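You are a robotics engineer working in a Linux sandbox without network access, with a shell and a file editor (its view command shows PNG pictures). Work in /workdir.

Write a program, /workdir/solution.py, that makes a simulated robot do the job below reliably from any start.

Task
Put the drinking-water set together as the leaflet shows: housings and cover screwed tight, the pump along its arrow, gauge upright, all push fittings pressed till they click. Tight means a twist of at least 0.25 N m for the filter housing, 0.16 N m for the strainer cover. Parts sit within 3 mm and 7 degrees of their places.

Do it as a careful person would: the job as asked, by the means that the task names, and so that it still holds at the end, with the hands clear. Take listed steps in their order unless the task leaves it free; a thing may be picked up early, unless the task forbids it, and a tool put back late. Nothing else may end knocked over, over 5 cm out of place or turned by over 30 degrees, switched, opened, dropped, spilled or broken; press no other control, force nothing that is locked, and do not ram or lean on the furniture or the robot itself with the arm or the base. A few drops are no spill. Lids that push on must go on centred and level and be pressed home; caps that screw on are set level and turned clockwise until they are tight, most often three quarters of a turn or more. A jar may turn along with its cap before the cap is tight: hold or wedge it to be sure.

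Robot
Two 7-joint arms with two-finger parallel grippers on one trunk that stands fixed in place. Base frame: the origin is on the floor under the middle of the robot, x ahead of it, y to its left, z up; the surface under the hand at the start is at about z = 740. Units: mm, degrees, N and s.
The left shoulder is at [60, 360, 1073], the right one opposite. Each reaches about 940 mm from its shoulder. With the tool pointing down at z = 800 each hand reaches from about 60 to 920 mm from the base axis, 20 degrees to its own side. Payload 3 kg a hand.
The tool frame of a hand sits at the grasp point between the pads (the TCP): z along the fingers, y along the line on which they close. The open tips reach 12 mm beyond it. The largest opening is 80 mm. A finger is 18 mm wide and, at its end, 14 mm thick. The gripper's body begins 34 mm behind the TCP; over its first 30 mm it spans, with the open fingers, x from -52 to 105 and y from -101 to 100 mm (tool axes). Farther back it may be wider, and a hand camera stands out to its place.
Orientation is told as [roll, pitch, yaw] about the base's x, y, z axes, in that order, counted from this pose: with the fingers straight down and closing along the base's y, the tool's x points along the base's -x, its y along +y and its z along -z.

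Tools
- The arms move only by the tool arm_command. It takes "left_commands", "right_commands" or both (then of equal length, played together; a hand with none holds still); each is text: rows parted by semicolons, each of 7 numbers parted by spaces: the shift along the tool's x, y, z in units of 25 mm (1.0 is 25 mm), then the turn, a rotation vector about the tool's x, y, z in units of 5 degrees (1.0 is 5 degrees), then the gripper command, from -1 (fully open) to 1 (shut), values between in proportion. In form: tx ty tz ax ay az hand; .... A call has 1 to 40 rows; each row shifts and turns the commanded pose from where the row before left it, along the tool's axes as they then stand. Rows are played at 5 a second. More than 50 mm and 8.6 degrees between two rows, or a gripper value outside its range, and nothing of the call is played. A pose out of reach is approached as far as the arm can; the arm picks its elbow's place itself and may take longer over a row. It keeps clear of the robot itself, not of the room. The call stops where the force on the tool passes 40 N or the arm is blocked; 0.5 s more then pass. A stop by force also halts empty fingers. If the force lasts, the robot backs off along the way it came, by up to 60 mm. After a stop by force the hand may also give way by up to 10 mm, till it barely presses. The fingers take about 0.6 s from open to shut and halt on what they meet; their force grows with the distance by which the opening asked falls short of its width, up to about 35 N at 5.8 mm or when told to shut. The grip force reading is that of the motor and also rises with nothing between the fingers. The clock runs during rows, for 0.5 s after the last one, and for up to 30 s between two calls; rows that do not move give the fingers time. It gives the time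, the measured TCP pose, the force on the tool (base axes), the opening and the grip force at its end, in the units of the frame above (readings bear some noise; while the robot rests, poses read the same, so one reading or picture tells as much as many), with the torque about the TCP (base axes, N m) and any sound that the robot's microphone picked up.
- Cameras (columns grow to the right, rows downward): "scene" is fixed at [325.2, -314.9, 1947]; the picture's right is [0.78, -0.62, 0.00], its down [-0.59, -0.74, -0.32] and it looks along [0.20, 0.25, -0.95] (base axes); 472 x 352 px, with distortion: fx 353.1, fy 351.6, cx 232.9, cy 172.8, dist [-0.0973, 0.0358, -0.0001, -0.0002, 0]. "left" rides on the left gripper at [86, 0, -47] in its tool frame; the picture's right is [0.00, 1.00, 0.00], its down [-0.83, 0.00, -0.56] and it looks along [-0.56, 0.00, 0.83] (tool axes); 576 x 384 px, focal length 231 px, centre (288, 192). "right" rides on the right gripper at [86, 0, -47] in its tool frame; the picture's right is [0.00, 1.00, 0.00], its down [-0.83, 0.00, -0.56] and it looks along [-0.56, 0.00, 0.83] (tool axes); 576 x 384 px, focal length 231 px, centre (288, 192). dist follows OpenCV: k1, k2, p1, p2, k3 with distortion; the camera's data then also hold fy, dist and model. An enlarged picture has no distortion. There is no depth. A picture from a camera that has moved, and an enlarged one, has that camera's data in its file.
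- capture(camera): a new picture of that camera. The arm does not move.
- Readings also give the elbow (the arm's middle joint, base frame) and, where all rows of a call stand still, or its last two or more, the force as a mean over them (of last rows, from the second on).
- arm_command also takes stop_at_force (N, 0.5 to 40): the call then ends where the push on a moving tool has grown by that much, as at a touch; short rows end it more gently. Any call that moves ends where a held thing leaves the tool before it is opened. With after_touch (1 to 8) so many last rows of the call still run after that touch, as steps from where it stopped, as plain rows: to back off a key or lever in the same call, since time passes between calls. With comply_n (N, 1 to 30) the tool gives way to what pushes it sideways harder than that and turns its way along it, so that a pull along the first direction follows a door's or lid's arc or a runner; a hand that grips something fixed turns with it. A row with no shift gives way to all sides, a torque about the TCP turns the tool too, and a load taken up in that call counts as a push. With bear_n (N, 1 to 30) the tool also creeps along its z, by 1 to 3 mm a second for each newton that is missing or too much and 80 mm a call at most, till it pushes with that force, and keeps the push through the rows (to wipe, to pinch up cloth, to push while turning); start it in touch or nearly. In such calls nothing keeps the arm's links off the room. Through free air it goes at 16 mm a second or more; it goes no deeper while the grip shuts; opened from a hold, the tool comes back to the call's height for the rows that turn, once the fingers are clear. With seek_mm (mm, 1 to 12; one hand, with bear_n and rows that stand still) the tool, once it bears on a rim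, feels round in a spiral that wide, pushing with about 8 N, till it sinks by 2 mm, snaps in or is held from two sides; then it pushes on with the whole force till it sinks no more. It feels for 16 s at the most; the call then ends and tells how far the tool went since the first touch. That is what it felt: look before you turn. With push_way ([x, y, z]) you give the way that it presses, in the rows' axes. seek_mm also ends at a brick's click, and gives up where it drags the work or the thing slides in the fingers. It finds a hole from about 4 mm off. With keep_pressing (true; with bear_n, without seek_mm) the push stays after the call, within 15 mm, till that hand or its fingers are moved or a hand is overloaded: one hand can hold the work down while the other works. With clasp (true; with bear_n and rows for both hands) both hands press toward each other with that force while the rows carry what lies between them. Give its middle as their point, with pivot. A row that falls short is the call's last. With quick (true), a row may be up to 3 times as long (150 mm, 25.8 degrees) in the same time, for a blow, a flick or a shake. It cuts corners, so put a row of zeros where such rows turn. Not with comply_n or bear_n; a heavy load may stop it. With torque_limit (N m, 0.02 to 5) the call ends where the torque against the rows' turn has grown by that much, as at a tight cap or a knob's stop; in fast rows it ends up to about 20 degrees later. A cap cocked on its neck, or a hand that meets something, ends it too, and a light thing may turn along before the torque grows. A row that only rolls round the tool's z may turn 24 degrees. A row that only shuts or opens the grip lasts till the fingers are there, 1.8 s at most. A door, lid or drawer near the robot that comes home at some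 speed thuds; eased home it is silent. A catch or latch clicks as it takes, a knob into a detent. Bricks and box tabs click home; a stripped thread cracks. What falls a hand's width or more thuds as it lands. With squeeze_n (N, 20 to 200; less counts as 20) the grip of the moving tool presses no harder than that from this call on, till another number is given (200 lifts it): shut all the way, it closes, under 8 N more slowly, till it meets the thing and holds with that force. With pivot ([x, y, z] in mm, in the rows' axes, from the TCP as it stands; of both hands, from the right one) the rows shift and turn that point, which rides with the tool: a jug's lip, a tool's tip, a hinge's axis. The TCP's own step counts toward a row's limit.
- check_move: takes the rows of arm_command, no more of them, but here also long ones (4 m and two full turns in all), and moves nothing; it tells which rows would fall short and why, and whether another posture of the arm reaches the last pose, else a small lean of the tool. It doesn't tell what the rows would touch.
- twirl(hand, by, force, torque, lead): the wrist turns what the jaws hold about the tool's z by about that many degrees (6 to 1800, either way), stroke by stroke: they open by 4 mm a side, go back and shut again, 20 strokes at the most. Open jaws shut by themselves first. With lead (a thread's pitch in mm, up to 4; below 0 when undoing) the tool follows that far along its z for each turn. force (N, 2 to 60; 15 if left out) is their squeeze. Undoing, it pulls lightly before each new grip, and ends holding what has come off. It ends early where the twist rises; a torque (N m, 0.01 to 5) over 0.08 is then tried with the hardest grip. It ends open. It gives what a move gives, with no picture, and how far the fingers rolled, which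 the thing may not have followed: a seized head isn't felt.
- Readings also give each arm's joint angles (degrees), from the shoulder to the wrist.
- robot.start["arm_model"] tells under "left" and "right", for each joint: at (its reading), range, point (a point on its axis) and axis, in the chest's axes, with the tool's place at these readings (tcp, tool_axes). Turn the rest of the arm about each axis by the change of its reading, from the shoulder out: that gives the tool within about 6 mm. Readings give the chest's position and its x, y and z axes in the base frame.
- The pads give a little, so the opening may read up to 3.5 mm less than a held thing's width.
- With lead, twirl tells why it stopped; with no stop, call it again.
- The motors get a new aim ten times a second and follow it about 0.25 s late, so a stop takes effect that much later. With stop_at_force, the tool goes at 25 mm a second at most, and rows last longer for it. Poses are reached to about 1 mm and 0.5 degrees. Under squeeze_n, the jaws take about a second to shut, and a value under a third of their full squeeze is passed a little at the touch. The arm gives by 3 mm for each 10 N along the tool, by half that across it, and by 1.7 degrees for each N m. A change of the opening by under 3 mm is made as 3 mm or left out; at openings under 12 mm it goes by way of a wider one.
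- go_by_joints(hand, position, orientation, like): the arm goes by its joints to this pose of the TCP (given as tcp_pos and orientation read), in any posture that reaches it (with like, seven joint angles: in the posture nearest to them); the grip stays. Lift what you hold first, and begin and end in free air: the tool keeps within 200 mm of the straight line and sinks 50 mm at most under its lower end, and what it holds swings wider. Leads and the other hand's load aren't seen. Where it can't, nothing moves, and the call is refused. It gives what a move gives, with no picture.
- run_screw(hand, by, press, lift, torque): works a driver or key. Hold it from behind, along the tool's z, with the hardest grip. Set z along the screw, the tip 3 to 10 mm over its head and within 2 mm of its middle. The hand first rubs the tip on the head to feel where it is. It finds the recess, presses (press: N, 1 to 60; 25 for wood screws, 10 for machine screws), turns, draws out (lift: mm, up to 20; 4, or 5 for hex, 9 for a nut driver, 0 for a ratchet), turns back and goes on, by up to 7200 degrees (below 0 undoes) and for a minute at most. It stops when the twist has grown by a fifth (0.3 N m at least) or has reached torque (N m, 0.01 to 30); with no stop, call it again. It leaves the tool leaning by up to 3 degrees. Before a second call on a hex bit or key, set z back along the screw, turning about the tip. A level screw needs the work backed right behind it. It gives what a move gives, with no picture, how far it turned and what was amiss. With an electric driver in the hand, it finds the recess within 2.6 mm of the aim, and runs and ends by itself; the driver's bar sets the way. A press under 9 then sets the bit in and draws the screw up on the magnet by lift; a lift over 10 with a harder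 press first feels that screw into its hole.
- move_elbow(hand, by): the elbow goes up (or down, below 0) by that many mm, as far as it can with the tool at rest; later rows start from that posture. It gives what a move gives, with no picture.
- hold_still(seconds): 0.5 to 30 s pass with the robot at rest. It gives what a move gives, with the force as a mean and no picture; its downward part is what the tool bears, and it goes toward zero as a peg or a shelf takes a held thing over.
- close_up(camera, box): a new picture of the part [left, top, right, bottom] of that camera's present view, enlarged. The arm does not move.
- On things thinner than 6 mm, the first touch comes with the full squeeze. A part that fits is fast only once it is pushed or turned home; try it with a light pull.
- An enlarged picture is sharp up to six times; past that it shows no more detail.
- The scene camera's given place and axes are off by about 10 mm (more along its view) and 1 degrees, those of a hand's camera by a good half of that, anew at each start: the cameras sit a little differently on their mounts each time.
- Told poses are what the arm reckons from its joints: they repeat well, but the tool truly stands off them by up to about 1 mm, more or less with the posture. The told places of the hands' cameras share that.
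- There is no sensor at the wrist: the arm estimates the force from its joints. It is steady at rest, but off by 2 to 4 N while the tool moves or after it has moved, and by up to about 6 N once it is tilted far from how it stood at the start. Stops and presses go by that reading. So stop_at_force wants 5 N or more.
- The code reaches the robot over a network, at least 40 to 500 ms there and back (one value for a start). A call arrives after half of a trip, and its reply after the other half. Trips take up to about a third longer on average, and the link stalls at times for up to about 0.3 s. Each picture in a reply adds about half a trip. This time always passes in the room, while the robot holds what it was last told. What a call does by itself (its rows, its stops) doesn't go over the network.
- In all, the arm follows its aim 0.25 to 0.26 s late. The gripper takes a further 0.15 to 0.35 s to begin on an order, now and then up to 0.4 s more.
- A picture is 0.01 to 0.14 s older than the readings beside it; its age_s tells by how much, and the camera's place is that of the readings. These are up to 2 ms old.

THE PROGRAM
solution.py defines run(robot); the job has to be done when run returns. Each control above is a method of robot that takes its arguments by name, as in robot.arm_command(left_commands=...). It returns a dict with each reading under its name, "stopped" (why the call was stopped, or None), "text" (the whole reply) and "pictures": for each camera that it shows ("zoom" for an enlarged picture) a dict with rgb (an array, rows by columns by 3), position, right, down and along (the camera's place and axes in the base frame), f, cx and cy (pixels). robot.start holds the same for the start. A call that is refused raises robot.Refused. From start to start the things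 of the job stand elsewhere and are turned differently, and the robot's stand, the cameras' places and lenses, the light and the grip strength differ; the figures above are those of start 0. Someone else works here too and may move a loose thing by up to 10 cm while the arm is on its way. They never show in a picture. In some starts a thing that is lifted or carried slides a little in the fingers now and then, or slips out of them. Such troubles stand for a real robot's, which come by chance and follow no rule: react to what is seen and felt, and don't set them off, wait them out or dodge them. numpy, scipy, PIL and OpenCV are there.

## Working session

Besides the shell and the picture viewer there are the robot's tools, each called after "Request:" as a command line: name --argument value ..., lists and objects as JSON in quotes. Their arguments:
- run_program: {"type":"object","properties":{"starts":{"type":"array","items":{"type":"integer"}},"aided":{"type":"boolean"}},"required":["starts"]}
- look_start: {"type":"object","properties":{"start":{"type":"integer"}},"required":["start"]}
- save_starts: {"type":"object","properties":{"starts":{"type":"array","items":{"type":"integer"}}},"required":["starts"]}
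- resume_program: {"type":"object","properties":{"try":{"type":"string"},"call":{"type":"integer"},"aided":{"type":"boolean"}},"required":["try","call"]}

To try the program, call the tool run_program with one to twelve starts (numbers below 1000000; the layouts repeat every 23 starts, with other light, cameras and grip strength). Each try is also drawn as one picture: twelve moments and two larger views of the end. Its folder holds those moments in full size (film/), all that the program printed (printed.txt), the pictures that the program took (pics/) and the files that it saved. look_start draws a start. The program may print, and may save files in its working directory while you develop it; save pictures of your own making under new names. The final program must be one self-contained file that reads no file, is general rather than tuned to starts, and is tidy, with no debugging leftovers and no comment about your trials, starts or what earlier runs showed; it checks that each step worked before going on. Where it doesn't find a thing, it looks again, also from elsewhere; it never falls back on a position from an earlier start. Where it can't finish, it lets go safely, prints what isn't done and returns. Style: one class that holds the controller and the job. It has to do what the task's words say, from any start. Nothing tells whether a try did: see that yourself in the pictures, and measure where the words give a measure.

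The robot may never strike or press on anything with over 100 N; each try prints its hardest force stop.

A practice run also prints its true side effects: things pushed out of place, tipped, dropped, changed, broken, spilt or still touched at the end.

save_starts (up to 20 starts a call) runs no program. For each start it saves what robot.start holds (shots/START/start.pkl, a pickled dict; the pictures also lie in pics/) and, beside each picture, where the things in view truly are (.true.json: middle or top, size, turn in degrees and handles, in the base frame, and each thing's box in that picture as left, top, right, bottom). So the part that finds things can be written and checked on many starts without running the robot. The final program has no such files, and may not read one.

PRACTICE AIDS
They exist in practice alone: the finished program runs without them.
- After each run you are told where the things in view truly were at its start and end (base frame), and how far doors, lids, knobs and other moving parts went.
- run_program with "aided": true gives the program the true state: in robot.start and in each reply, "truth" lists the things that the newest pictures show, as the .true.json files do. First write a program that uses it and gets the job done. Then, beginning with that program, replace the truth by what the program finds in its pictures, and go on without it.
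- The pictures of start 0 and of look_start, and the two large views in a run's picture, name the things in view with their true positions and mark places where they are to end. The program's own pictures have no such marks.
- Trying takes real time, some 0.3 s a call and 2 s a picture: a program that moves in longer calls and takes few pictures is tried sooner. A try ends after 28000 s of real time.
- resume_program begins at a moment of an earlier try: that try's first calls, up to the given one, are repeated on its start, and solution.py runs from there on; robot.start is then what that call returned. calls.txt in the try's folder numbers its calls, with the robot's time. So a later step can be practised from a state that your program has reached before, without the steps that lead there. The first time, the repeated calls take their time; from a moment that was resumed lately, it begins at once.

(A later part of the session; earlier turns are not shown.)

View /tmp/m.png

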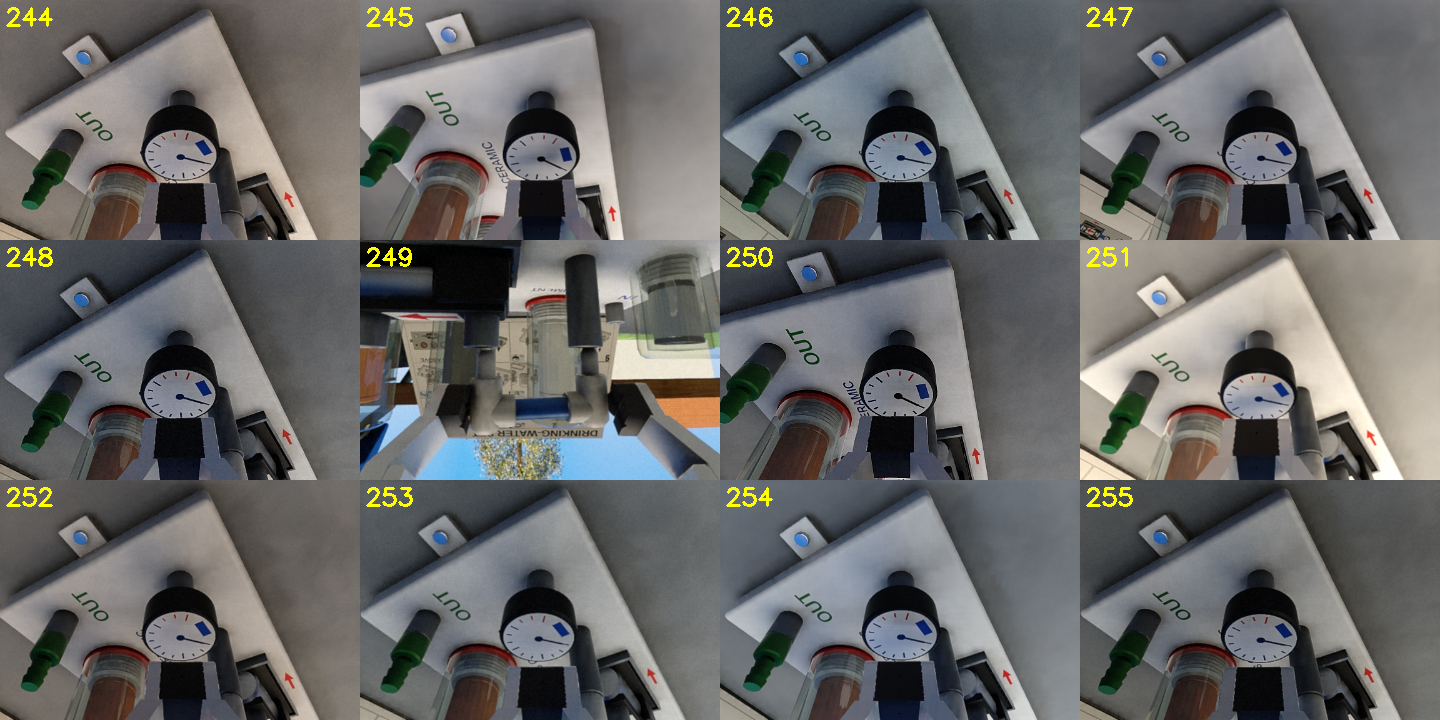

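Request:
run_program --starts '[249,256,257,258,259,260,261,262,263,264,265,266]'

```text
start 249: the program ran to its end; ended at 1709 s after 953 calls; force stops 0; side effects: none; picture: runs/099_start249/film.png
truly, at the start (base frame, mm): seal ring middle [575.0, 188.0, 750.0], turned -94.0 degrees; white cartridge middle [778.0, -179.0, 775.0], turned 65.0 degrees; seal ring middle [665.0, 182.0, 750.0], turned -94.0 degrees; black cartridge middle [479.0, 207.0, 775.0], turned 172.0 degrees; seal ring middle [755.0, 177.0, 750.0], turned -94.0 degrees; orange cartridge middle [481.0, -149.0, 775.0], turned 53.0 degrees; strainer mesh middle [734.0, 76.0, 757.0], turned 101.0 degrees; filter housing middle [784.0, -432.0, 768.0], turned 156.0 degrees; filter housing middle [740.0, -671.0, 768.0], turned -73.0 degrees; filter housing middle [434.0, -30.0, 768.0], turned 173.0 degrees; strainer cover middle [709.0, 12.0, 760.0], turned 123.0 degrees; water pump middle [695.0, -552.0, 765.0], turned -85.0 degrees; link pipe middle [471.0, -371.0, 748.0], turned 149.0 degrees; blue hose tail middle [652.0, -442.0, 752.0], turned -77.0 degrees; link pipe middle [443.0, -586.0, 748.0], turned 75.0 degrees; green hose tail middle [808.0, -373.0, 749.0], turned -13.0 degrees
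truly, at the end (base frame, mm): seal ring middle [712.0, -338.0, 766.0], turned 128.0 degrees; white cartridge middle [712.0, -162.0, 819.0], turned 96.0 degrees; seal ring middle [711.0, -163.0, 766.0], turned 120.0 degrees; black cartridge middle [712.0, -250.0, 819.0], turned 128.0 degrees; seal ring middle [712.0, -251.0, 766.0], turned -135.0 degrees; orange cartridge middle [711.0, -338.0, 819.0], turned 76.0 degrees; strainer mesh middle [625.0, -112.0, 795.0], turned 36.0 degrees; filter housing middle [712.0, -250.0, 821.0], turned -59.0 degrees; filter housing middle [712.0, -338.0, 821.0], turned -105.0 degrees; filter housing middle [712.0, -162.0, 821.0], turned -63.0 degrees; strainer cover middle [625.0, -113.0, 792.0], turned 85.0 degrees; water pump middle [625.0, -250.0, 789.0], turned -90.0 degrees; link pipe middle [625.0, -306.0, 820.0], turned 90.0 degrees; blue hose tail middle [712.0, -98.0, 794.0], turned 21.0 degrees; link pipe middle [625.0, -195.0, 820.0], turned 90.0 degrees; green hose tail middle [712.0, -402.0, 794.0], turned 74.0 degrees
looking for the blue hose tail
looking for the blue hose tail
seal ring: in place
seal ring: in place
seal ring: in place
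white cartridge: in place
black cartridge: in place
orange cartridge: in place
filter housing: in place
filter housing: in place
filter housing: in place
the arm was stopped: stopped in row 3 (right hand): the held thing left the tool; the commanded pose is now the measured one
looking for the strainer mesh
strainer mesh: in place
strainer cover: in place
pump: in place
link pipe: in place
link pipe: in place
blue hose tail: in place
looking for the green hose tail
green hose tail: in place
gauge: in place
the set is together

start 256: the program ran to its end; ended at 1689 s after 928 calls; force stops 0; side effects: none; picture: runs/099_start256/film.png
truly, at the start (base frame, mm): seal ring middle [504.0, 277.0, 750.0], turned -94.0 degrees; white cartridge middle [783.0, 74.0, 775.0], turned 47.0 degrees; seal ring middle [593.0, 270.0, 750.0], turned -94.0 degrees; black cartridge middle [885.0, 61.0, 775.0], turned -104.0 degrees; seal ring middle [683.0, 264.0, 750.0], turned -94.0 degrees; orange cartridge middle [588.0, 370.0, 775.0], turned -143.0 degrees; strainer mesh middle [832.0, -19.0, 757.0], turned -96.0 degrees; filter housing middle [727.0, -426.0, 768.0], turned -162.0 degrees; filter housing middle [931.0, -503.0, 768.0], turned -98.0 degrees; filter housing middle [526.0, 164.0, 768.0], turned -157.0 degrees; strainer cover middle [504.0, 24.0, 760.0], turned -138.0 degrees; water pump middle [442.0, -488.0, 765.0], turned 123.0 degrees; link pipe middle [472.0, -266.0, 748.0], turned -47.0 degrees; blue hose tail middle [802.0, -218.0, 749.0], turned 119.0 degrees; link pipe middle [806.0, -310.0, 748.0], turned 92.0 degrees; green hose tail middle [376.0, -380.0, 749.0], turned 124.0 degrees
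truly, at the end (base frame, mm): seal ring middle [712.0, -238.0, 766.0], turned 147.0 degrees; white cartridge middle [712.0, -63.0, 819.0], turned 38.0 degrees; seal ring middle [711.0, -150.0, 766.0], turned 101.0 degrees; black cartridge middle [712.0, -150.0, 819.0], turned -66.0 degrees; seal ring middle [713.0, -62.0, 766.0], turned -153.0 degrees; orange cartridge middle [712.0, -238.0, 819.0], turned 0.0 degrees; strainer mesh middle [625.0, -13.0, 795.0], turned 105.0 degrees; filter housing middle [712.0, -150.0, 821.0], turned -51.0 degrees; filter housing middle [712.0, -238.0, 821.0], turned -40.0 degrees; filter housing middle [712.0, -62.0, 821.0], turned 87.0 degrees; strainer cover middle [625.0, -13.0, 792.0], turned 83.0 degrees; water pump middle [625.0, -150.0, 789.0], turned -90.0 degrees; link pipe middle [625.0, -95.0, 820.0], turned 90.0 degrees; blue hose tail middle [712.0, 2.0, 794.0], turned -28.0 degrees; link pipe middle [625.0, -206.0, 820.0], turned 90.0 degrees; green hose tail middle [712.0, -302.0, 794.0], turned -157.0 degrees
seal ring: in place
seal ring: in place
seal ring: in place
white cartridge: in place
black cartridge: in place
orange cartridge: in place
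filter housing: in place
filter housing: in place
filter housing: in place
strainer mesh: in place
strainer cover: in place
pump: in place
link pipe: in place
link pipe: in place
blue hose tail: in place
green hose tail: in place
gauge: in place
the set is together

start 257: the program ran to its end; ended at 1526 s after 779 calls; force stops 0; side effects: none; picture: runs/099_start257/film.png
truly, at the start (base frame, mm): seal ring middle [617.0, 395.0, 750.0], turned -86.0 degrees; white cartridge middle [504.0, 344.0, 775.0], turned 174.0 degrees; seal ring middle [707.0, 401.0, 750.0], turned -86.0 degrees; black cartridge middle [481.0, -42.0, 775.0], turned 144.0 degrees; seal ring middle [797.0, 407.0, 750.0], turned -86.0 degrees; orange cartridge middle [774.0, 115.0, 775.0], turned 66.0 degrees; strainer mesh middle [687.0, 284.0, 757.0], turned -107.0 degrees; filter housing middle [875.0, -382.0, 768.0], turned -104.0 degrees; filter housing middle [762.0, -288.0, 768.0], turned 3.0 degrees; filter housing middle [866.0, 267.0, 768.0], turned 36.0 degrees; strainer cover middle [541.0, 0.0, 760.0], turned 89.0 degrees; water pump middle [710.0, -511.0, 765.0], turned 84.0 degrees; link pipe middle [445.0, -287.0, 748.0], turned 172.0 degrees; blue hose tail middle [787.0, -542.0, 749.0], turned 7.0 degrees; link pipe middle [689.0, -380.0, 748.0], turned 124.0 degrees; green hose tail middle [573.0, -182.0, 749.0], turned 164.0 degrees
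truly, at the end (base frame, mm): seal ring middle [712.0, -139.0, 766.0], turned 62.0 degrees; white cartridge middle [712.0, 38.0, 819.0], turned 105.0 degrees; seal ring middle [712.0, 37.0, 766.0], turned -146.0 degrees; black cartridge middle [711.0, -50.0, 819.0], turned 14.0 degrees; seal ring middle [712.0, -50.0, 766.0], turned -170.0 degrees; orange cartridge middle [713.0, -138.0, 819.0], turned 29.0 degrees; strainer mesh middle [624.0, 87.0, 795.0], turned -112.0 degrees; filter housing middle [712.0, -138.0, 821.0], turned -70.0 degrees; filter housing middle [712.0, -50.0, 822.0], turned -57.0 degrees; filter housing middle [712.0, 38.0, 822.0], turned 79.0 degrees; strainer cover middle [625.0, 87.0, 792.0], turned 60.0 degrees; water pump middle [625.0, -50.0, 789.0], turned -90.0 degrees; link pipe middle [625.0, 5.0, 820.0], turned 90.0 degrees; blue hose tail middle [787.0, -542.0, 749.0], turned 7.0 degrees; link pipe middle [657.0, -89.0, 772.0], turned 62.0 degrees; green hose tail middle [573.0, -182.0, 749.0], turned 164.0 degrees
seal ring: in place
seal ring: in place
seal ring: in place
white cartridge: in place
black cartridge: in place
orange cartridge: in place
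filter housing: in place
filter housing: in place
filter housing: in place
strainer mesh: in place
strainer cover: in place
pump: in place
link pipe: in place
the arm was stopped: stopped in row 1 (right hand): the held thing left the tool; the commanded pose is now the measured one
looking for the link pipe
looking for the link pipe
stopped: there is no way to fetch the link pipe
not done: link pipe, blue hose tail, green hose tail, gauge

start 258: the program ran to its end; ended at 1689 s after 903 calls; force stops 0; side effects: none; picture: runs/099_start258/film.png
truly, at the start (base frame, mm): seal ring middle [567.0, 483.0, 750.0], turned -97.0 degrees; white cartridge middle [473.0, 324.0, 775.0], turned -73.0 degrees; seal ring middle [657.0, 472.0, 750.0], turned -97.0 degrees; black cartridge middle [498.0, 3.0, 775.0], turned -108.0 degrees; seal ring middle [746.0, 461.0, 750.0], turned -97.0 degrees; orange cartridge middle [493.0, 210.0, 775.0], turned -170.0 degrees; strainer mesh middle [848.0, 364.0, 757.0], turned 148.0 degrees; filter housing middle [686.0, -338.0, 768.0], turned -147.0 degrees; filter housing middle [752.0, -422.0, 768.0], turned -11.0 degrees; filter housing middle [846.0, 428.0, 768.0], turned 6.0 degrees; strainer cover middle [708.0, 305.0, 760.0], turned 28.0 degrees; water pump middle [445.0, -165.0, 765.0], turned 101.0 degrees; link pipe middle [820.0, -55.0, 748.0], turned 89.0 degrees; blue hose tail middle [515.0, -64.0, 749.0], turned 8.0 degrees; link pipe middle [755.0, -202.0, 748.0], turned -88.0 degrees; green hose tail middle [479.0, -440.0, 749.0], turned -6.0 degrees
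truly, at the end (base frame, mm): seal ring middle [712.0, 49.0, 766.0], turned -155.0 degrees; white cartridge middle [712.0, 138.0, 819.0], turned -155.0 degrees; seal ring middle [712.0, -38.0, 766.0], turned -163.0 degrees; black cartridge middle [712.0, 50.0, 819.0], turned -91.0 degrees; seal ring middle [712.0, 138.0, 766.0], turned -150.0 degrees; orange cartridge middle [713.0, -38.0, 819.0], turned 69.0 degrees; strainer mesh middle [625.0, 188.0, 795.0], turned -129.0 degrees; filter housing middle [712.0, 50.0, 821.0], turned -148.0 degrees; filter housing middle [712.0, -38.0, 821.0], turned -76.0 degrees; filter housing middle [712.0, 138.0, 821.0], turned 55.0 degrees; strainer cover middle [625.0, 187.0, 792.0], turned 75.0 degrees; water pump middle [625.0, 50.0, 789.0], turned -90.0 degrees; link pipe middle [625.0, 105.0, 820.0], turned 90.0 degrees; blue hose tail middle [712.0, 202.0, 794.0], turned -16.0 degrees; link pipe middle [625.0, -6.0, 820.0], turned 90.0 degrees; green hose tail middle [712.0, -102.0, 794.0], turned -156.0 degrees
seal ring: in place
seal ring: in place
seal ring: in place
white cartridge: in place
black cartridge: in place
orange cartridge: in place
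filter housing: in place
filter housing: in place
filter housing: in place
strainer mesh: in place
strainer cover: in place
pump: in place
link pipe: in place
link pipe: in place
blue hose tail: in place
green hose tail: in place
gauge: in place
the set is together

start 259: the program ran to its end; ended at 1552 s after 837 calls; force stops 0; side effects: none; picture: runs/099_start259/film.png
truly, at the start (base frame, mm): seal ring middle [586.0, 433.0, 750.0], turned -105.0 degrees; white cartridge middle [947.0, 375.0, 775.0], turned -104.0 degrees; seal ring middle [673.0, 409.0, 750.0], turned -105.0 degrees; black cartridge middle [550.0, 22.0, 775.0], turned -155.0 degrees; seal ring middle [760.0, 386.0, 750.0], turned -105.0 degrees; orange cartridge middle [606.0, 311.0, 775.0], turned 165.0 degrees; strainer mesh middle [758.0, 237.0, 757.0], turned 131.0 degrees; filter housing middle [875.0, 75.0, 768.0], turned -86.0 degrees; filter housing middle [804.0, -265.0, 768.0], turned 75.0 degrees; filter housing middle [835.0, 302.0, 768.0], turned 5.0 degrees; strainer cover middle [425.0, 178.0, 760.0], turned -83.0 degrees; water pump middle [456.0, -301.0, 765.0], turned 152.0 degrees; link pipe middle [496.0, -388.0, 748.0], turned -7.0 degrees; blue hose tail middle [724.0, -392.0, 749.0], turned -69.0 degrees; link pipe middle [470.0, -127.0, 748.0], turned 168.0 degrees; green hose tail middle [508.0, -52.0, 749.0], turned -29.0 degrees
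truly, at the end (base frame, mm): seal ring middle [761.0, 0.0, 766.0], turned -158.0 degrees; white cartridge middle [762.0, 87.0, 819.0], turned -62.0 degrees; seal ring middle [763.0, -89.0, 766.0], turned 64.0 degrees; black cartridge middle [763.0, 0.0, 819.0], turned 116.0 degrees; seal ring middle [762.0, 88.0, 766.0], turned -160.0 degrees; orange cartridge middle [762.0, -88.0, 819.0], turned 22.0 degrees; strainer mesh middle [675.0, 137.0, 795.0], turned 134.0 degrees; filter housing middle [762.0, 88.0, 821.0], turned 48.0 degrees; filter housing middle [762.0, 0.0, 822.0], turned -119.0 degrees; filter housing middle [762.0, -88.0, 821.0], turned -167.0 degrees; strainer cover middle [675.0, 137.0, 792.0], turned 90.0 degrees; water pump middle [675.0, 0.0, 789.0], turned -90.0 degrees; link pipe middle [675.0, 55.0, 820.0], turned 90.0 degrees; blue hose tail middle [762.0, 152.0, 794.0], turned -2.0 degrees; link pipe middle [675.0, -56.0, 820.0], turned 90.0 degrees; green hose tail middle [762.0, -152.0, 794.0], turned -179.0 degrees
seal ring: in place
seal ring: in place
seal ring: in place
white cartridge: in place
black cartridge: in place
orange cartridge: in place
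filter housing: in place
filter housing: in place
filter housing: in place
strainer mesh: in place
strainer cover: in place
pump: in place
link pipe: in place
link pipe: in place
blue hose tail: in place
green hose tail: in place
gauge: in place
the set is together

start 260: the program ran to its end; ended at 1515 s after 774 calls; force stops 0; side effects: none; picture: runs/099_start260/film.png
truly, at the start (base frame, mm): seal ring middle [583.0, 380.0, 750.0], turned -86.0 degrees; white cartridge middle [812.0, 218.0, 775.0], turned 4.0 degrees; seal ring middle [673.0, 386.0, 750.0], turned -86.0 degrees; black cartridge middle [408.0, 178.0, 775.0], turned -37.0 degrees; seal ring middle [763.0, 393.0, 750.0], turned -86.0 degrees; orange cartridge middle [493.0, 114.0, 775.0], turned 14.0 degrees; strainer mesh middle [815.0, 163.0, 757.0], turned 46.0 degrees; filter housing middle [915.0, -297.0, 768.0], turned -8.0 degrees; filter housing middle [767.0, -554.0, 768.0], turned -91.0 degrees; filter housing middle [872.0, 422.0, 768.0], turned 113.0 degrees; strainer cover middle [729.0, 209.0, 760.0], turned -118.0 degrees; water pump middle [757.0, -299.0, 765.0], turned -123.0 degrees; blue hose tail middle [444.0, -185.0, 749.0], turned 42.0 degrees; link pipe middle [500.0, -68.0, 748.0], turned 81.0 degrees; green hose tail middle [829.0, -446.0, 749.0], turned -102.0 degrees; pressure gauge middle [657.0, -260.0, 760.0], turned -156.0 degrees
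truly, at the end (base frame, mm): seal ring middle [712.0, -139.0, 766.0], turned 58.0 degrees; white cartridge middle [712.0, 38.0, 819.0], turned -6.0 degrees; seal ring middle [711.0, -50.0, 766.0], turned -173.0 degrees; black cartridge middle [713.0, -50.0, 819.0], turned -117.0 degrees; seal ring middle [712.0, 38.0, 766.0], turned -166.0 degrees; orange cartridge middle [713.0, -138.0, 819.0], turned -122.0 degrees; strainer mesh middle [625.0, 88.0, 795.0], turned 26.0 degrees; filter housing middle [712.0, -138.0, 821.0], turned -62.0 degrees; filter housing middle [712.0, 38.0, 821.0], turned -137.0 degrees; filter housing middle [712.0, -50.0, 821.0], turned -169.0 degrees; strainer cover middle [625.0, 87.0, 792.0], turned 92.0 degrees; water pump middle [625.0, -50.0, 789.0], turned -90.0 degrees; link pipe middle [625.0, 5.0, 820.0], turned 90.0 degrees; blue hose tail middle [712.0, 102.0, 794.0], turned -14.0 degrees; link pipe middle [625.0, -106.0, 820.0], turned 90.0 degrees; green hose tail middle [712.0, -202.0, 794.0], turned -166.0 degrees
seal ring: in place
seal ring: in place
seal ring: in place
white cartridge: in place
black cartridge: in place
orange cartridge: in place
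filter housing: in place
filter housing: in place
filter housing: in place
strainer mesh: in place
strainer cover: in place
pump: in place
link pipe: in place
link pipe: in place
blue hose tail: in place
green hose tail: in place
gauge: in place
the set is together

start 261: the program ran to its end; ended at 1641 s after 921 calls; force stops 0; side effects: none; picture: runs/099_start261/film.png
truly, at the start (base frame, mm): seal ring middle [681.0, 264.0, 750.0], turned -81.0 degrees; white cartridge middle [758.0, 123.0, 775.0], turned -131.0 degrees; seal ring middle [770.0, 278.0, 750.0], turned -81.0 degrees; black cartridge middle [606.0, -14.0, 775.0], turned 31.0 degrees; seal ring middle [859.0, 293.0, 750.0], turned -81.0 degrees; orange cartridge middle [445.0, 220.0, 775.0], turned 97.0 degrees; strainer mesh middle [591.0, -179.0, 757.0], turned -69.0 degrees; filter housing middle [867.0, -398.0, 768.0], turned -73.0 degrees; filter housing middle [662.0, -693.0, 768.0], turned 139.0 degrees; filter housing middle [595.0, 105.0, 768.0], turned 103.0 degrees; strainer cover middle [879.0, -90.0, 760.0], turned 112.0 degrees; water pump middle [436.0, -285.0, 765.0], turned 63.0 degrees; link pipe middle [500.0, -80.0, 748.0], turned 155.0 degrees; blue hose tail middle [489.0, -516.0, 749.0], turned 125.0 degrees; link pipe middle [909.0, -588.0, 748.0], turned -86.0 degrees; green hose tail middle [550.0, -253.0, 749.0], turned 98.0 degrees
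truly, at the end (base frame, mm): seal ring middle [762.0, -237.0, 766.0], turned 148.0 degrees; white cartridge middle [762.0, -62.0, 819.0], turned 158.0 degrees; seal ring middle [762.0, -63.0, 766.0], turned -130.0 degrees; black cartridge middle [762.0, -150.0, 819.0], turned 31.0 degrees; seal ring middle [762.0, -149.0, 766.0], turned -116.0 degrees; orange cartridge middle [762.0, -238.0, 819.0], turned 51.0 degrees; strainer mesh middle [675.0, -13.0, 795.0], turned 6.0 degrees; filter housing middle [762.0, -150.0, 821.0], turned -123.0 degrees; filter housing middle [762.0, -238.0, 821.0], turned -85.0 degrees; filter housing middle [762.0, -62.0, 821.0], turned -154.0 degrees; strainer cover middle [675.0, -13.0, 792.0], turned 4.0 degrees; water pump middle [675.0, -150.0, 789.0], turned -90.0 degrees; link pipe middle [675.0, -95.0, 820.0], turned 90.0 degrees; blue hose tail middle [762.0, 2.0, 794.0], turned 7.0 degrees; link pipe middle [675.0, -206.0, 820.0], turned 90.0 degrees; green hose tail middle [762.0, -302.0, 794.0], turned -166.0 degrees
the arm was stopped: stopped in row 3 (right hand): the held thing left the tool; the commanded pose is now the measured one
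looking for the strainer cover
seal ring: in place
seal ring: in place
seal ring: in place
white cartridge: in place
black cartridge: in place
looking for the orange cartridge
orange cartridge: in place
the arm was stopped: stopped in row 4 (right hand): the held thing left the tool; the commanded pose is now the measured one
looking for the filter housing
filter housing: in place
filter housing: in place
filter housing: in place
strainer mesh: in place
strainer cover: in place
pump: in place
link pipe: in place
link pipe: in place
blue hose tail: in place
green hose tail: in place
gauge: in place
the set is together

start 262: the program ran to its end; ended at 1411 s after 775 calls; force stops 0; side effects: none; picture: runs/099_start262/film.png
truly, at the start (base frame, mm): seal ring middle [502.0, 344.0, 750.0], turned -84.0 degrees; white cartridge middle [823.0, 114.0, 775.0], turned 50.0 degrees; seal ring middle [592.0, 353.0, 750.0], turned -84.0 degrees; black cartridge middle [448.0, 420.0, 775.0], turned -97.0 degrees; seal ring middle [681.0, 362.0, 750.0], turned -84.0 degrees; orange cartridge middle [642.0, 187.0, 775.0], turned 45.0 degrees; strainer mesh middle [531.0, 11.0, 757.0], turned -178.0 degrees; filter housing middle [795.0, -279.0, 768.0], turned -1.0 degrees; filter housing middle [731.0, -467.0, 768.0], turned -26.0 degrees; filter housing middle [851.0, 257.0, 768.0], turned -47.0 degrees; strainer cover middle [862.0, 380.0, 760.0], turned 101.0 degrees; water pump middle [809.0, -133.0, 765.0], turned 105.0 degrees; link pipe middle [458.0, -538.0, 748.0], turned -13.0 degrees; blue hose tail middle [364.0, -390.0, 749.0], turned 106.0 degrees; link pipe middle [442.0, -180.0, 748.0], turned -105.0 degrees; green hose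 tail middle [730.0, -243.0, 749.0], turned -104.0 degrees
truly, at the end (base frame, mm): seal ring middle [711.0, -50.0, 766.0], turned -165.0 degrees; white cartridge middle [713.0, 38.0, 819.0], turned 105.0 degrees; seal ring middle [713.0, -138.0, 766.0], turned 55.0 degrees; black cartridge middle [712.0, -50.0, 819.0], turned 148.0 degrees; seal ring middle [711.0, 38.0, 766.0], turned -170.0 degrees; orange cartridge middle [713.0, -138.0, 819.0], turned -113.0 degrees; strainer mesh middle [625.0, 87.0, 795.0], turned -141.0 degrees; filter housing middle [712.0, -138.0, 821.0], turned -81.0 degrees; filter housing middle [712.0, -50.0, 821.0], turned -61.0 degrees; filter housing middle [712.0, 38.0, 821.0], turned -137.0 degrees; strainer cover middle [625.0, 87.0, 792.0], turned 60.0 degrees; water pump middle [625.0, -50.0, 789.0], turned -90.0 degrees; link pipe middle [625.0, 5.0, 820.0], turned 90.0 degrees; blue hose tail middle [712.0, 102.0, 794.0], turned -14.0 degrees; link pipe middle [625.0, -106.0, 820.0], turned 90.0 degrees; green hose tail middle [712.0, -202.0, 794.0], turned -165.0 degrees
seal ring: in place
seal ring: in place
seal ring: in place
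white cartridge: in place
black cartridge: in place
orange cartridge: in place
filter housing: in place
filter housing: in place
filter housing: in place
strainer mesh: in place
strainer cover: in place
pump: in place
link pipe: in place
link pipe: in place
blue hose tail: in place
green hose tail: in place
gauge: in place
the set is together

start 263: the program ran to its end; ended at 1625 s after 919 calls; force stops 0; side effects: none; picture: runs/099_start263/film.png
truly, at the start (base frame, mm): seal ring middle [573.0, 207.0, 750.0], turned -107.0 degrees; white cartridge middle [482.0, -79.0, 775.0], turned -10.0 degrees; seal ring middle [659.0, 180.0, 750.0], turned -107.0 degrees; black cartridge middle [556.0, -43.0, 775.0], turned -139.0 degrees; seal ring middle [745.0, 154.0, 750.0], turned -107.0 degrees; orange cartridge middle [647.0, 89.0, 775.0], turned -115.0 degrees; strainer mesh middle [913.0, 142.0, 757.0], turned 141.0 degrees; filter housing middle [819.0, -389.0, 768.0], turned -138.0 degrees; filter housing middle [724.0, -609.0, 768.0], turned 143.0 degrees; filter housing middle [518.0, 351.0, 768.0], turned -117.0 degrees; strainer cover middle [833.0, 224.0, 760.0], turned 101.0 degrees; water pump middle [939.0, -471.0, 765.0], turned -169.0 degrees; link pipe middle [687.0, -383.0, 748.0], turned -12.0 degrees; blue hose tail middle [547.0, -158.0, 749.0], turned 171.0 degrees; link pipe middle [434.0, -523.0, 748.0], turned 143.0 degrees; green hose tail middle [401.0, -193.0, 749.0], turned -27.0 degrees
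truly, at the end (base frame, mm): seal ring middle [711.0, -239.0, 766.0], turned 160.0 degrees; white cartridge middle [712.0, -62.0, 819.0], turned -87.0 degrees; seal ring middle [712.0, -150.0, 766.0], turned -92.0 degrees; black cartridge middle [713.0, -150.0, 819.0], turned 83.0 degrees; seal ring middle [712.0, -62.0, 766.0], turned -168.0 degrees; orange cartridge middle [711.0, -238.0, 819.0], turned -138.0 degrees; strainer mesh middle [625.0, -13.0, 795.0], turned 95.0 degrees; filter housing middle [712.0, -238.0, 821.0], turned -112.0 degrees; filter housing middle [712.0, -150.0, 821.0], turned -48.0 degrees; filter housing middle [712.0, -62.0, 821.0], turned 90.0 degrees; strainer cover middle [625.0, -13.0, 792.0], turned 83.0 degrees; water pump middle [625.0, -150.0, 789.0], turned -90.0 degrees; link pipe middle [625.0, -206.0, 820.0], turned 90.0 degrees; blue hose tail middle [712.0, 2.0, 794.0], turned -14.0 degrees; link pipe middle [625.0, -95.0, 820.0], turned 90.0 degrees; green hose tail middle [712.0, -302.0, 794.0], turned -165.0 degrees
seal ring: in place
seal ring: in place
seal ring: in place
white cartridge: in place
black cartridge: in place
orange cartridge: in place
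filter housing: in place
looking for the filter housing
filter housing: in place
filter housing: in place
strainer mesh: in place
strainer cover: in place
pump: in place
link pipe: in place
link pipe: in place
the arm was stopped: stopped in row 4 (right hand): the held thing left the tool; the commanded pose is now the measured one
looking for the blue hose tail
blue hose tail: in place
green hose tail: in place
gauge: in place
the set is together

start 264: the program ran to its end; ended at 2327 s after 1164 calls; force stops 0; side effects: none; picture: runs/099_start264/film.png
truly, at the start (base frame, mm): seal ring middle [503.0, 308.0, 750.0], turned -93.0 degrees; white cartridge middle [697.0, 140.0, 775.0], turned 90.0 degrees; seal ring middle [593.0, 303.0, 750.0], turned -93.0 degrees; black cartridge middle [587.0, 405.0, 775.0], turned -91.0 degrees; seal ring middle [683.0, 299.0, 750.0], turned -93.0 degrees; orange cartridge middle [862.0, 271.0, 775.0], turned -64.0 degrees; strainer mesh middle [793.0, 268.0, 757.0], turned 143.0 degrees; filter housing middle [819.0, -527.0, 768.0], turned 133.0 degrees; filter housing middle [874.0, -377.0, 768.0], turned 56.0 degrees; filter housing middle [569.0, 206.0, 768.0], turned 149.0 degrees; strainer cover middle [546.0, -17.0, 760.0], turned -98.0 degrees; water pump middle [443.0, -103.0, 765.0], turned -28.0 degrees; link pipe middle [473.0, -550.0, 748.0], turned -99.0 degrees; blue hose tail middle [697.0, -347.0, 749.0], turned -87.0 degrees; link pipe middle [471.0, -227.0, 748.0], turned -25.0 degrees; green hose tail middle [720.0, -427.0, 749.0], turned 168.0 degrees
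truly, at the end (base frame, mm): seal ring middle [712.0, -11.0, 766.0], turned -153.0 degrees; white cartridge middle [712.0, -12.0, 819.0], turned 68.0 degrees; seal ring middle [712.0, -99.0, 766.0], turned 118.0 degrees; black cartridge middle [712.0, -100.0, 819.0], turned 117.0 degrees; seal ring middle [712.0, -189.0, 766.0], turned 74.0 degrees; orange cartridge middle [713.0, -188.0, 819.0], turned 8.0 degrees; strainer mesh middle [625.0, 37.0, 795.0], turned 127.0 degrees; filter housing middle [712.0, -188.0, 821.0], turned -83.0 degrees; filter housing middle [712.0, -100.0, 821.0], turned -61.0 degrees; filter housing middle [712.0, -12.0, 821.0], turned -67.0 degrees; strainer cover middle [624.0, 38.0, 792.0], turned 53.0 degrees; water pump middle [625.0, -100.0, 789.0], turned -90.0 degrees; link pipe middle [625.0, -156.0, 820.0], turned 90.0 degrees; blue hose tail middle [712.0, 52.0, 794.0], turned 14.0 degrees; link pipe middle [625.0, -45.0, 820.0], turned 90.0 degrees; green hose tail middle [712.0, -252.0, 794.0], turned -169.0 degrees
seal ring: in place
seal ring: in place
seal ring: in place
white cartridge: in place
black cartridge: in place
looking for the orange cartridge
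looking for the orange cartridge
orange cartridge: in place
filter housing: in place
filter housing: in place
filter housing: in place
strainer mesh: in place
looking for the strainer cover
strainer cover: put on, but not seen or felt to be home
pump: in place
link pipe: in place
link pipe: in place
blue hose tail: in place
green hose tail: in place
gauge: in place
not done: strainer cover

start 265: the program ran to its end; ended at 1509 s after 820 calls; force stops 0; side effects: none; picture: runs/099_start265/film.png
truly, at the start (base frame, mm): seal ring middle [638.0, 411.0, 750.0], turned -99.0 degrees; white cartridge middle [595.0, 205.0, 775.0], turned -51.0 degrees; seal ring middle [727.0, 397.0, 750.0], turned -99.0 degrees; black cartridge middle [469.0, 139.0, 775.0], turned 102.0 degrees; seal ring middle [816.0, 383.0, 750.0], turned -99.0 degrees; orange cartridge middle [454.0, 13.0, 775.0], turned -32.0 degrees; strainer mesh middle [656.0, 301.0, 757.0], turned 11.0 degrees; filter housing middle [827.0, -300.0, 792.0], turned -85.0 degrees; filter housing middle [817.0, -200.0, 768.0], turned 43.0 degrees; filter housing middle [816.0, 48.0, 768.0], turned 98.0 degrees; strainer cover middle [509.0, -63.0, 760.0], turned 140.0 degrees; water pump middle [800.0, -468.0, 765.0], turned 175.0 degrees; link pipe middle [461.0, -162.0, 748.0], turned 19.0 degrees; blue hose tail middle [659.0, -440.0, 749.0], turned -172.0 degrees; link pipe middle [709.0, -351.0, 748.0], turned 166.0 degrees; green hose tail middle [703.0, -284.0, 749.0], turned -79.0 degrees
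truly, at the end (base frame, mm): seal ring middle [712.0, -138.0, 766.0], turned 72.0 degrees; white cartridge middle [712.0, 37.0, 819.0], turned -61.0 degrees; seal ring middle [712.0, 38.0, 766.0], turned -163.0 degrees; black cartridge middle [712.0, -50.0, 819.0], turned -38.0 degrees; seal ring middle [711.0, -50.0, 766.0], turned -167.0 degrees; orange cartridge middle [713.0, -138.0, 819.0], turned -168.0 degrees; strainer mesh middle [625.0, 88.0, 795.0], turned -2.0 degrees; filter housing middle [712.0, 38.0, 821.0], turned -65.0 degrees; filter housing middle [712.0, -50.0, 821.0], turned -61.0 degrees; filter housing middle [712.0, -138.0, 821.0], turned -65.0 degrees; strainer cover middle [625.0, 87.0, 792.0], turned 93.0 degrees; water pump middle [625.0, -50.0, 789.0], turned -90.0 degrees; link pipe middle [625.0, 5.0, 820.0], turned 90.0 degrees; blue hose tail middle [712.0, 102.0, 794.0], turned 74.0 degrees; link pipe middle [625.0, -106.0, 820.0], turned 90.0 degrees; green hose tail middle [712.0, -202.0, 794.0], turned -161.0 degrees
seal ring: in place
seal ring: in place
seal ring: in place
white cartridge: in place
black cartridge: in place
orange cartridge: in place
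filter housing: in place
filter housing: in place
filter housing: in place
strainer mesh: in place
strainer cover: in place
pump: in place
link pipe: in place
link pipe: in place
the arm was stopped: stopped (right hand): the held thing left the tool; the commanded pose is now the measured one
looking for the blue hose tail
blue hose tail: in place
green hose tail: in place
gauge: in place
the set is together

start 266: the program ran to its end; ended at 1865 s after 920 calls; force stops 0; side effects: none; picture: runs/099_start266/film.png
truly, at the start (base frame, mm): seal ring middle [550.0, 354.0, 750.0], turned -63.0 degrees; white cartridge middle [471.0, 88.0, 775.0], turned 98.0 degrees; seal ring middle [631.0, 394.0, 750.0], turned -63.0 degrees; black cartridge middle [824.0, 182.0, 775.0], turned -93.0 degrees; seal ring middle [711.0, 435.0, 750.0], turned -63.0 degrees; orange cartridge middle [493.0, 25.0, 775.0], turned 75.0 degrees; strainer mesh middle [534.0, 138.0, 757.0], turned -95.0 degrees; filter housing middle [766.0, -485.0, 768.0], turned -91.0 degrees; filter housing middle [826.0, -334.0, 768.0], turned -95.0 degrees; filter housing middle [670.0, 251.0, 768.0], turned 101.0 degrees; strainer cover middle [397.0, 81.0, 760.0], turned 141.0 degrees; water pump middle [811.0, -70.0, 765.0], turned -130.0 degrees; link pipe middle [424.0, -491.0, 748.0], turned -4.0 degrees; blue hose tail middle [424.0, -32.0, 749.0], turned -130.0 degrees; link pipe middle [707.0, -296.0, 748.0], turned 9.0 degrees; green hose tail middle [397.0, -342.0, 749.0], turned -13.0 degrees
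truly, at the end (base frame, mm): seal ring middle [711.0, -50.0, 766.0], turned 118.0 degrees; white cartridge middle [712.0, 38.0, 819.0], turned 54.0 degrees; seal ring middle [712.0, -138.0, 766.0], turned 46.0 degrees; black cartridge middle [713.0, -50.0, 819.0], turned -113.0 degrees; seal ring middle [711.0, 38.0, 766.0], turned -154.0 degrees; orange cartridge middle [712.0, -139.0, 819.0], turned -26.0 degrees; filter housing middle [712.0, -50.0, 822.0], turned -83.0 degrees; filter housing middle [712.0, -138.0, 821.0], turned -81.0 degrees; filter housing middle [712.0, 38.0, 821.0], turned 74.0 degrees; strainer cover middle [625.0, 87.0, 792.0], turned 90.0 degrees; water pump middle [625.0, -50.0, 789.0], turned -90.0 degrees; link pipe middle [625.0, 5.0, 820.0], turned 90.0 degrees; blue hose tail middle [712.0, 102.0, 794.0], turned -108.0 degrees; link pipe middle [625.0, -106.0, 820.0], turned 90.0 degrees; green hose tail middle [712.0, -202.0, 794.0], turned -164.0 degrees; pressure gauge middle [625.0, -190.0, 790.0], turned -89.0 degrees
seal ring: in place
seal ring: in place
seal ring: in place
white cartridge: in place
black cartridge: in place
the arm was stopped: stopped in row 3 (left hand): the held thing left the tool; the commanded pose is now the measured one
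looking for the orange cartridge
orange cartridge: in place
filter housing: in place
the arm was stopped: stopped in row 6 (right hand): the held thing left the tool; the commanded pose is now the measured one
looking for the filter housing
filter housing: in place
filter housing: in place
strainer mesh: in place
strainer cover: in place
pump: in place
link pipe: in place
link pipe: in place
looking for the blue hose tail
blue hose tail: in place
green hose tail: in place
gauge: in place
the set is together
```

```bash
cd /workdir && ls runs/099_start264 && grep -n "twirl" runs/099_start264/calls.txt | cut -c1-220 | tail -30
```

```text
calls.txt
film
film.png
pics
printed.txt
solution.py
660:660 1336.5 s twirl
666:666 1350.8 s twirl
672:672 1364.6 s twirl
678:678 1378.6 s twirl
684:684 1392.6 s twirl
690:690 1406.6 s twirl
696:696 1420.9 s twirl
702:702 1434.7 s twirl
708:708 1448.5 s twirl
712:712 1460.9 s twirl
718:718 1475.3 s twirl
724:724 1489.5 s twirl
727:727 1500.5 s twirl
733:733 1514.3 s twirl
739:739 1528.2 s twirl
743:743 1540.4 s twirl
749:749 1554.3 s twirl
753:753 1566.2 s twirl
758:758 1579.0 s twirl
764:764 1592.9 s twirl
770:770 1608.5 s twirl
774:774 1620.8 s twirl
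778:778 1632.6 s twirl
783:783 1645.7 s twirl
786:786 1656.7 s twirl
792:792 1670.7 s twirl
798:798 1684.8 s twirl
804:804 1699.1 s twirl
808:808 1711.0 s twirl
814:814 1724.9 s twirl
```

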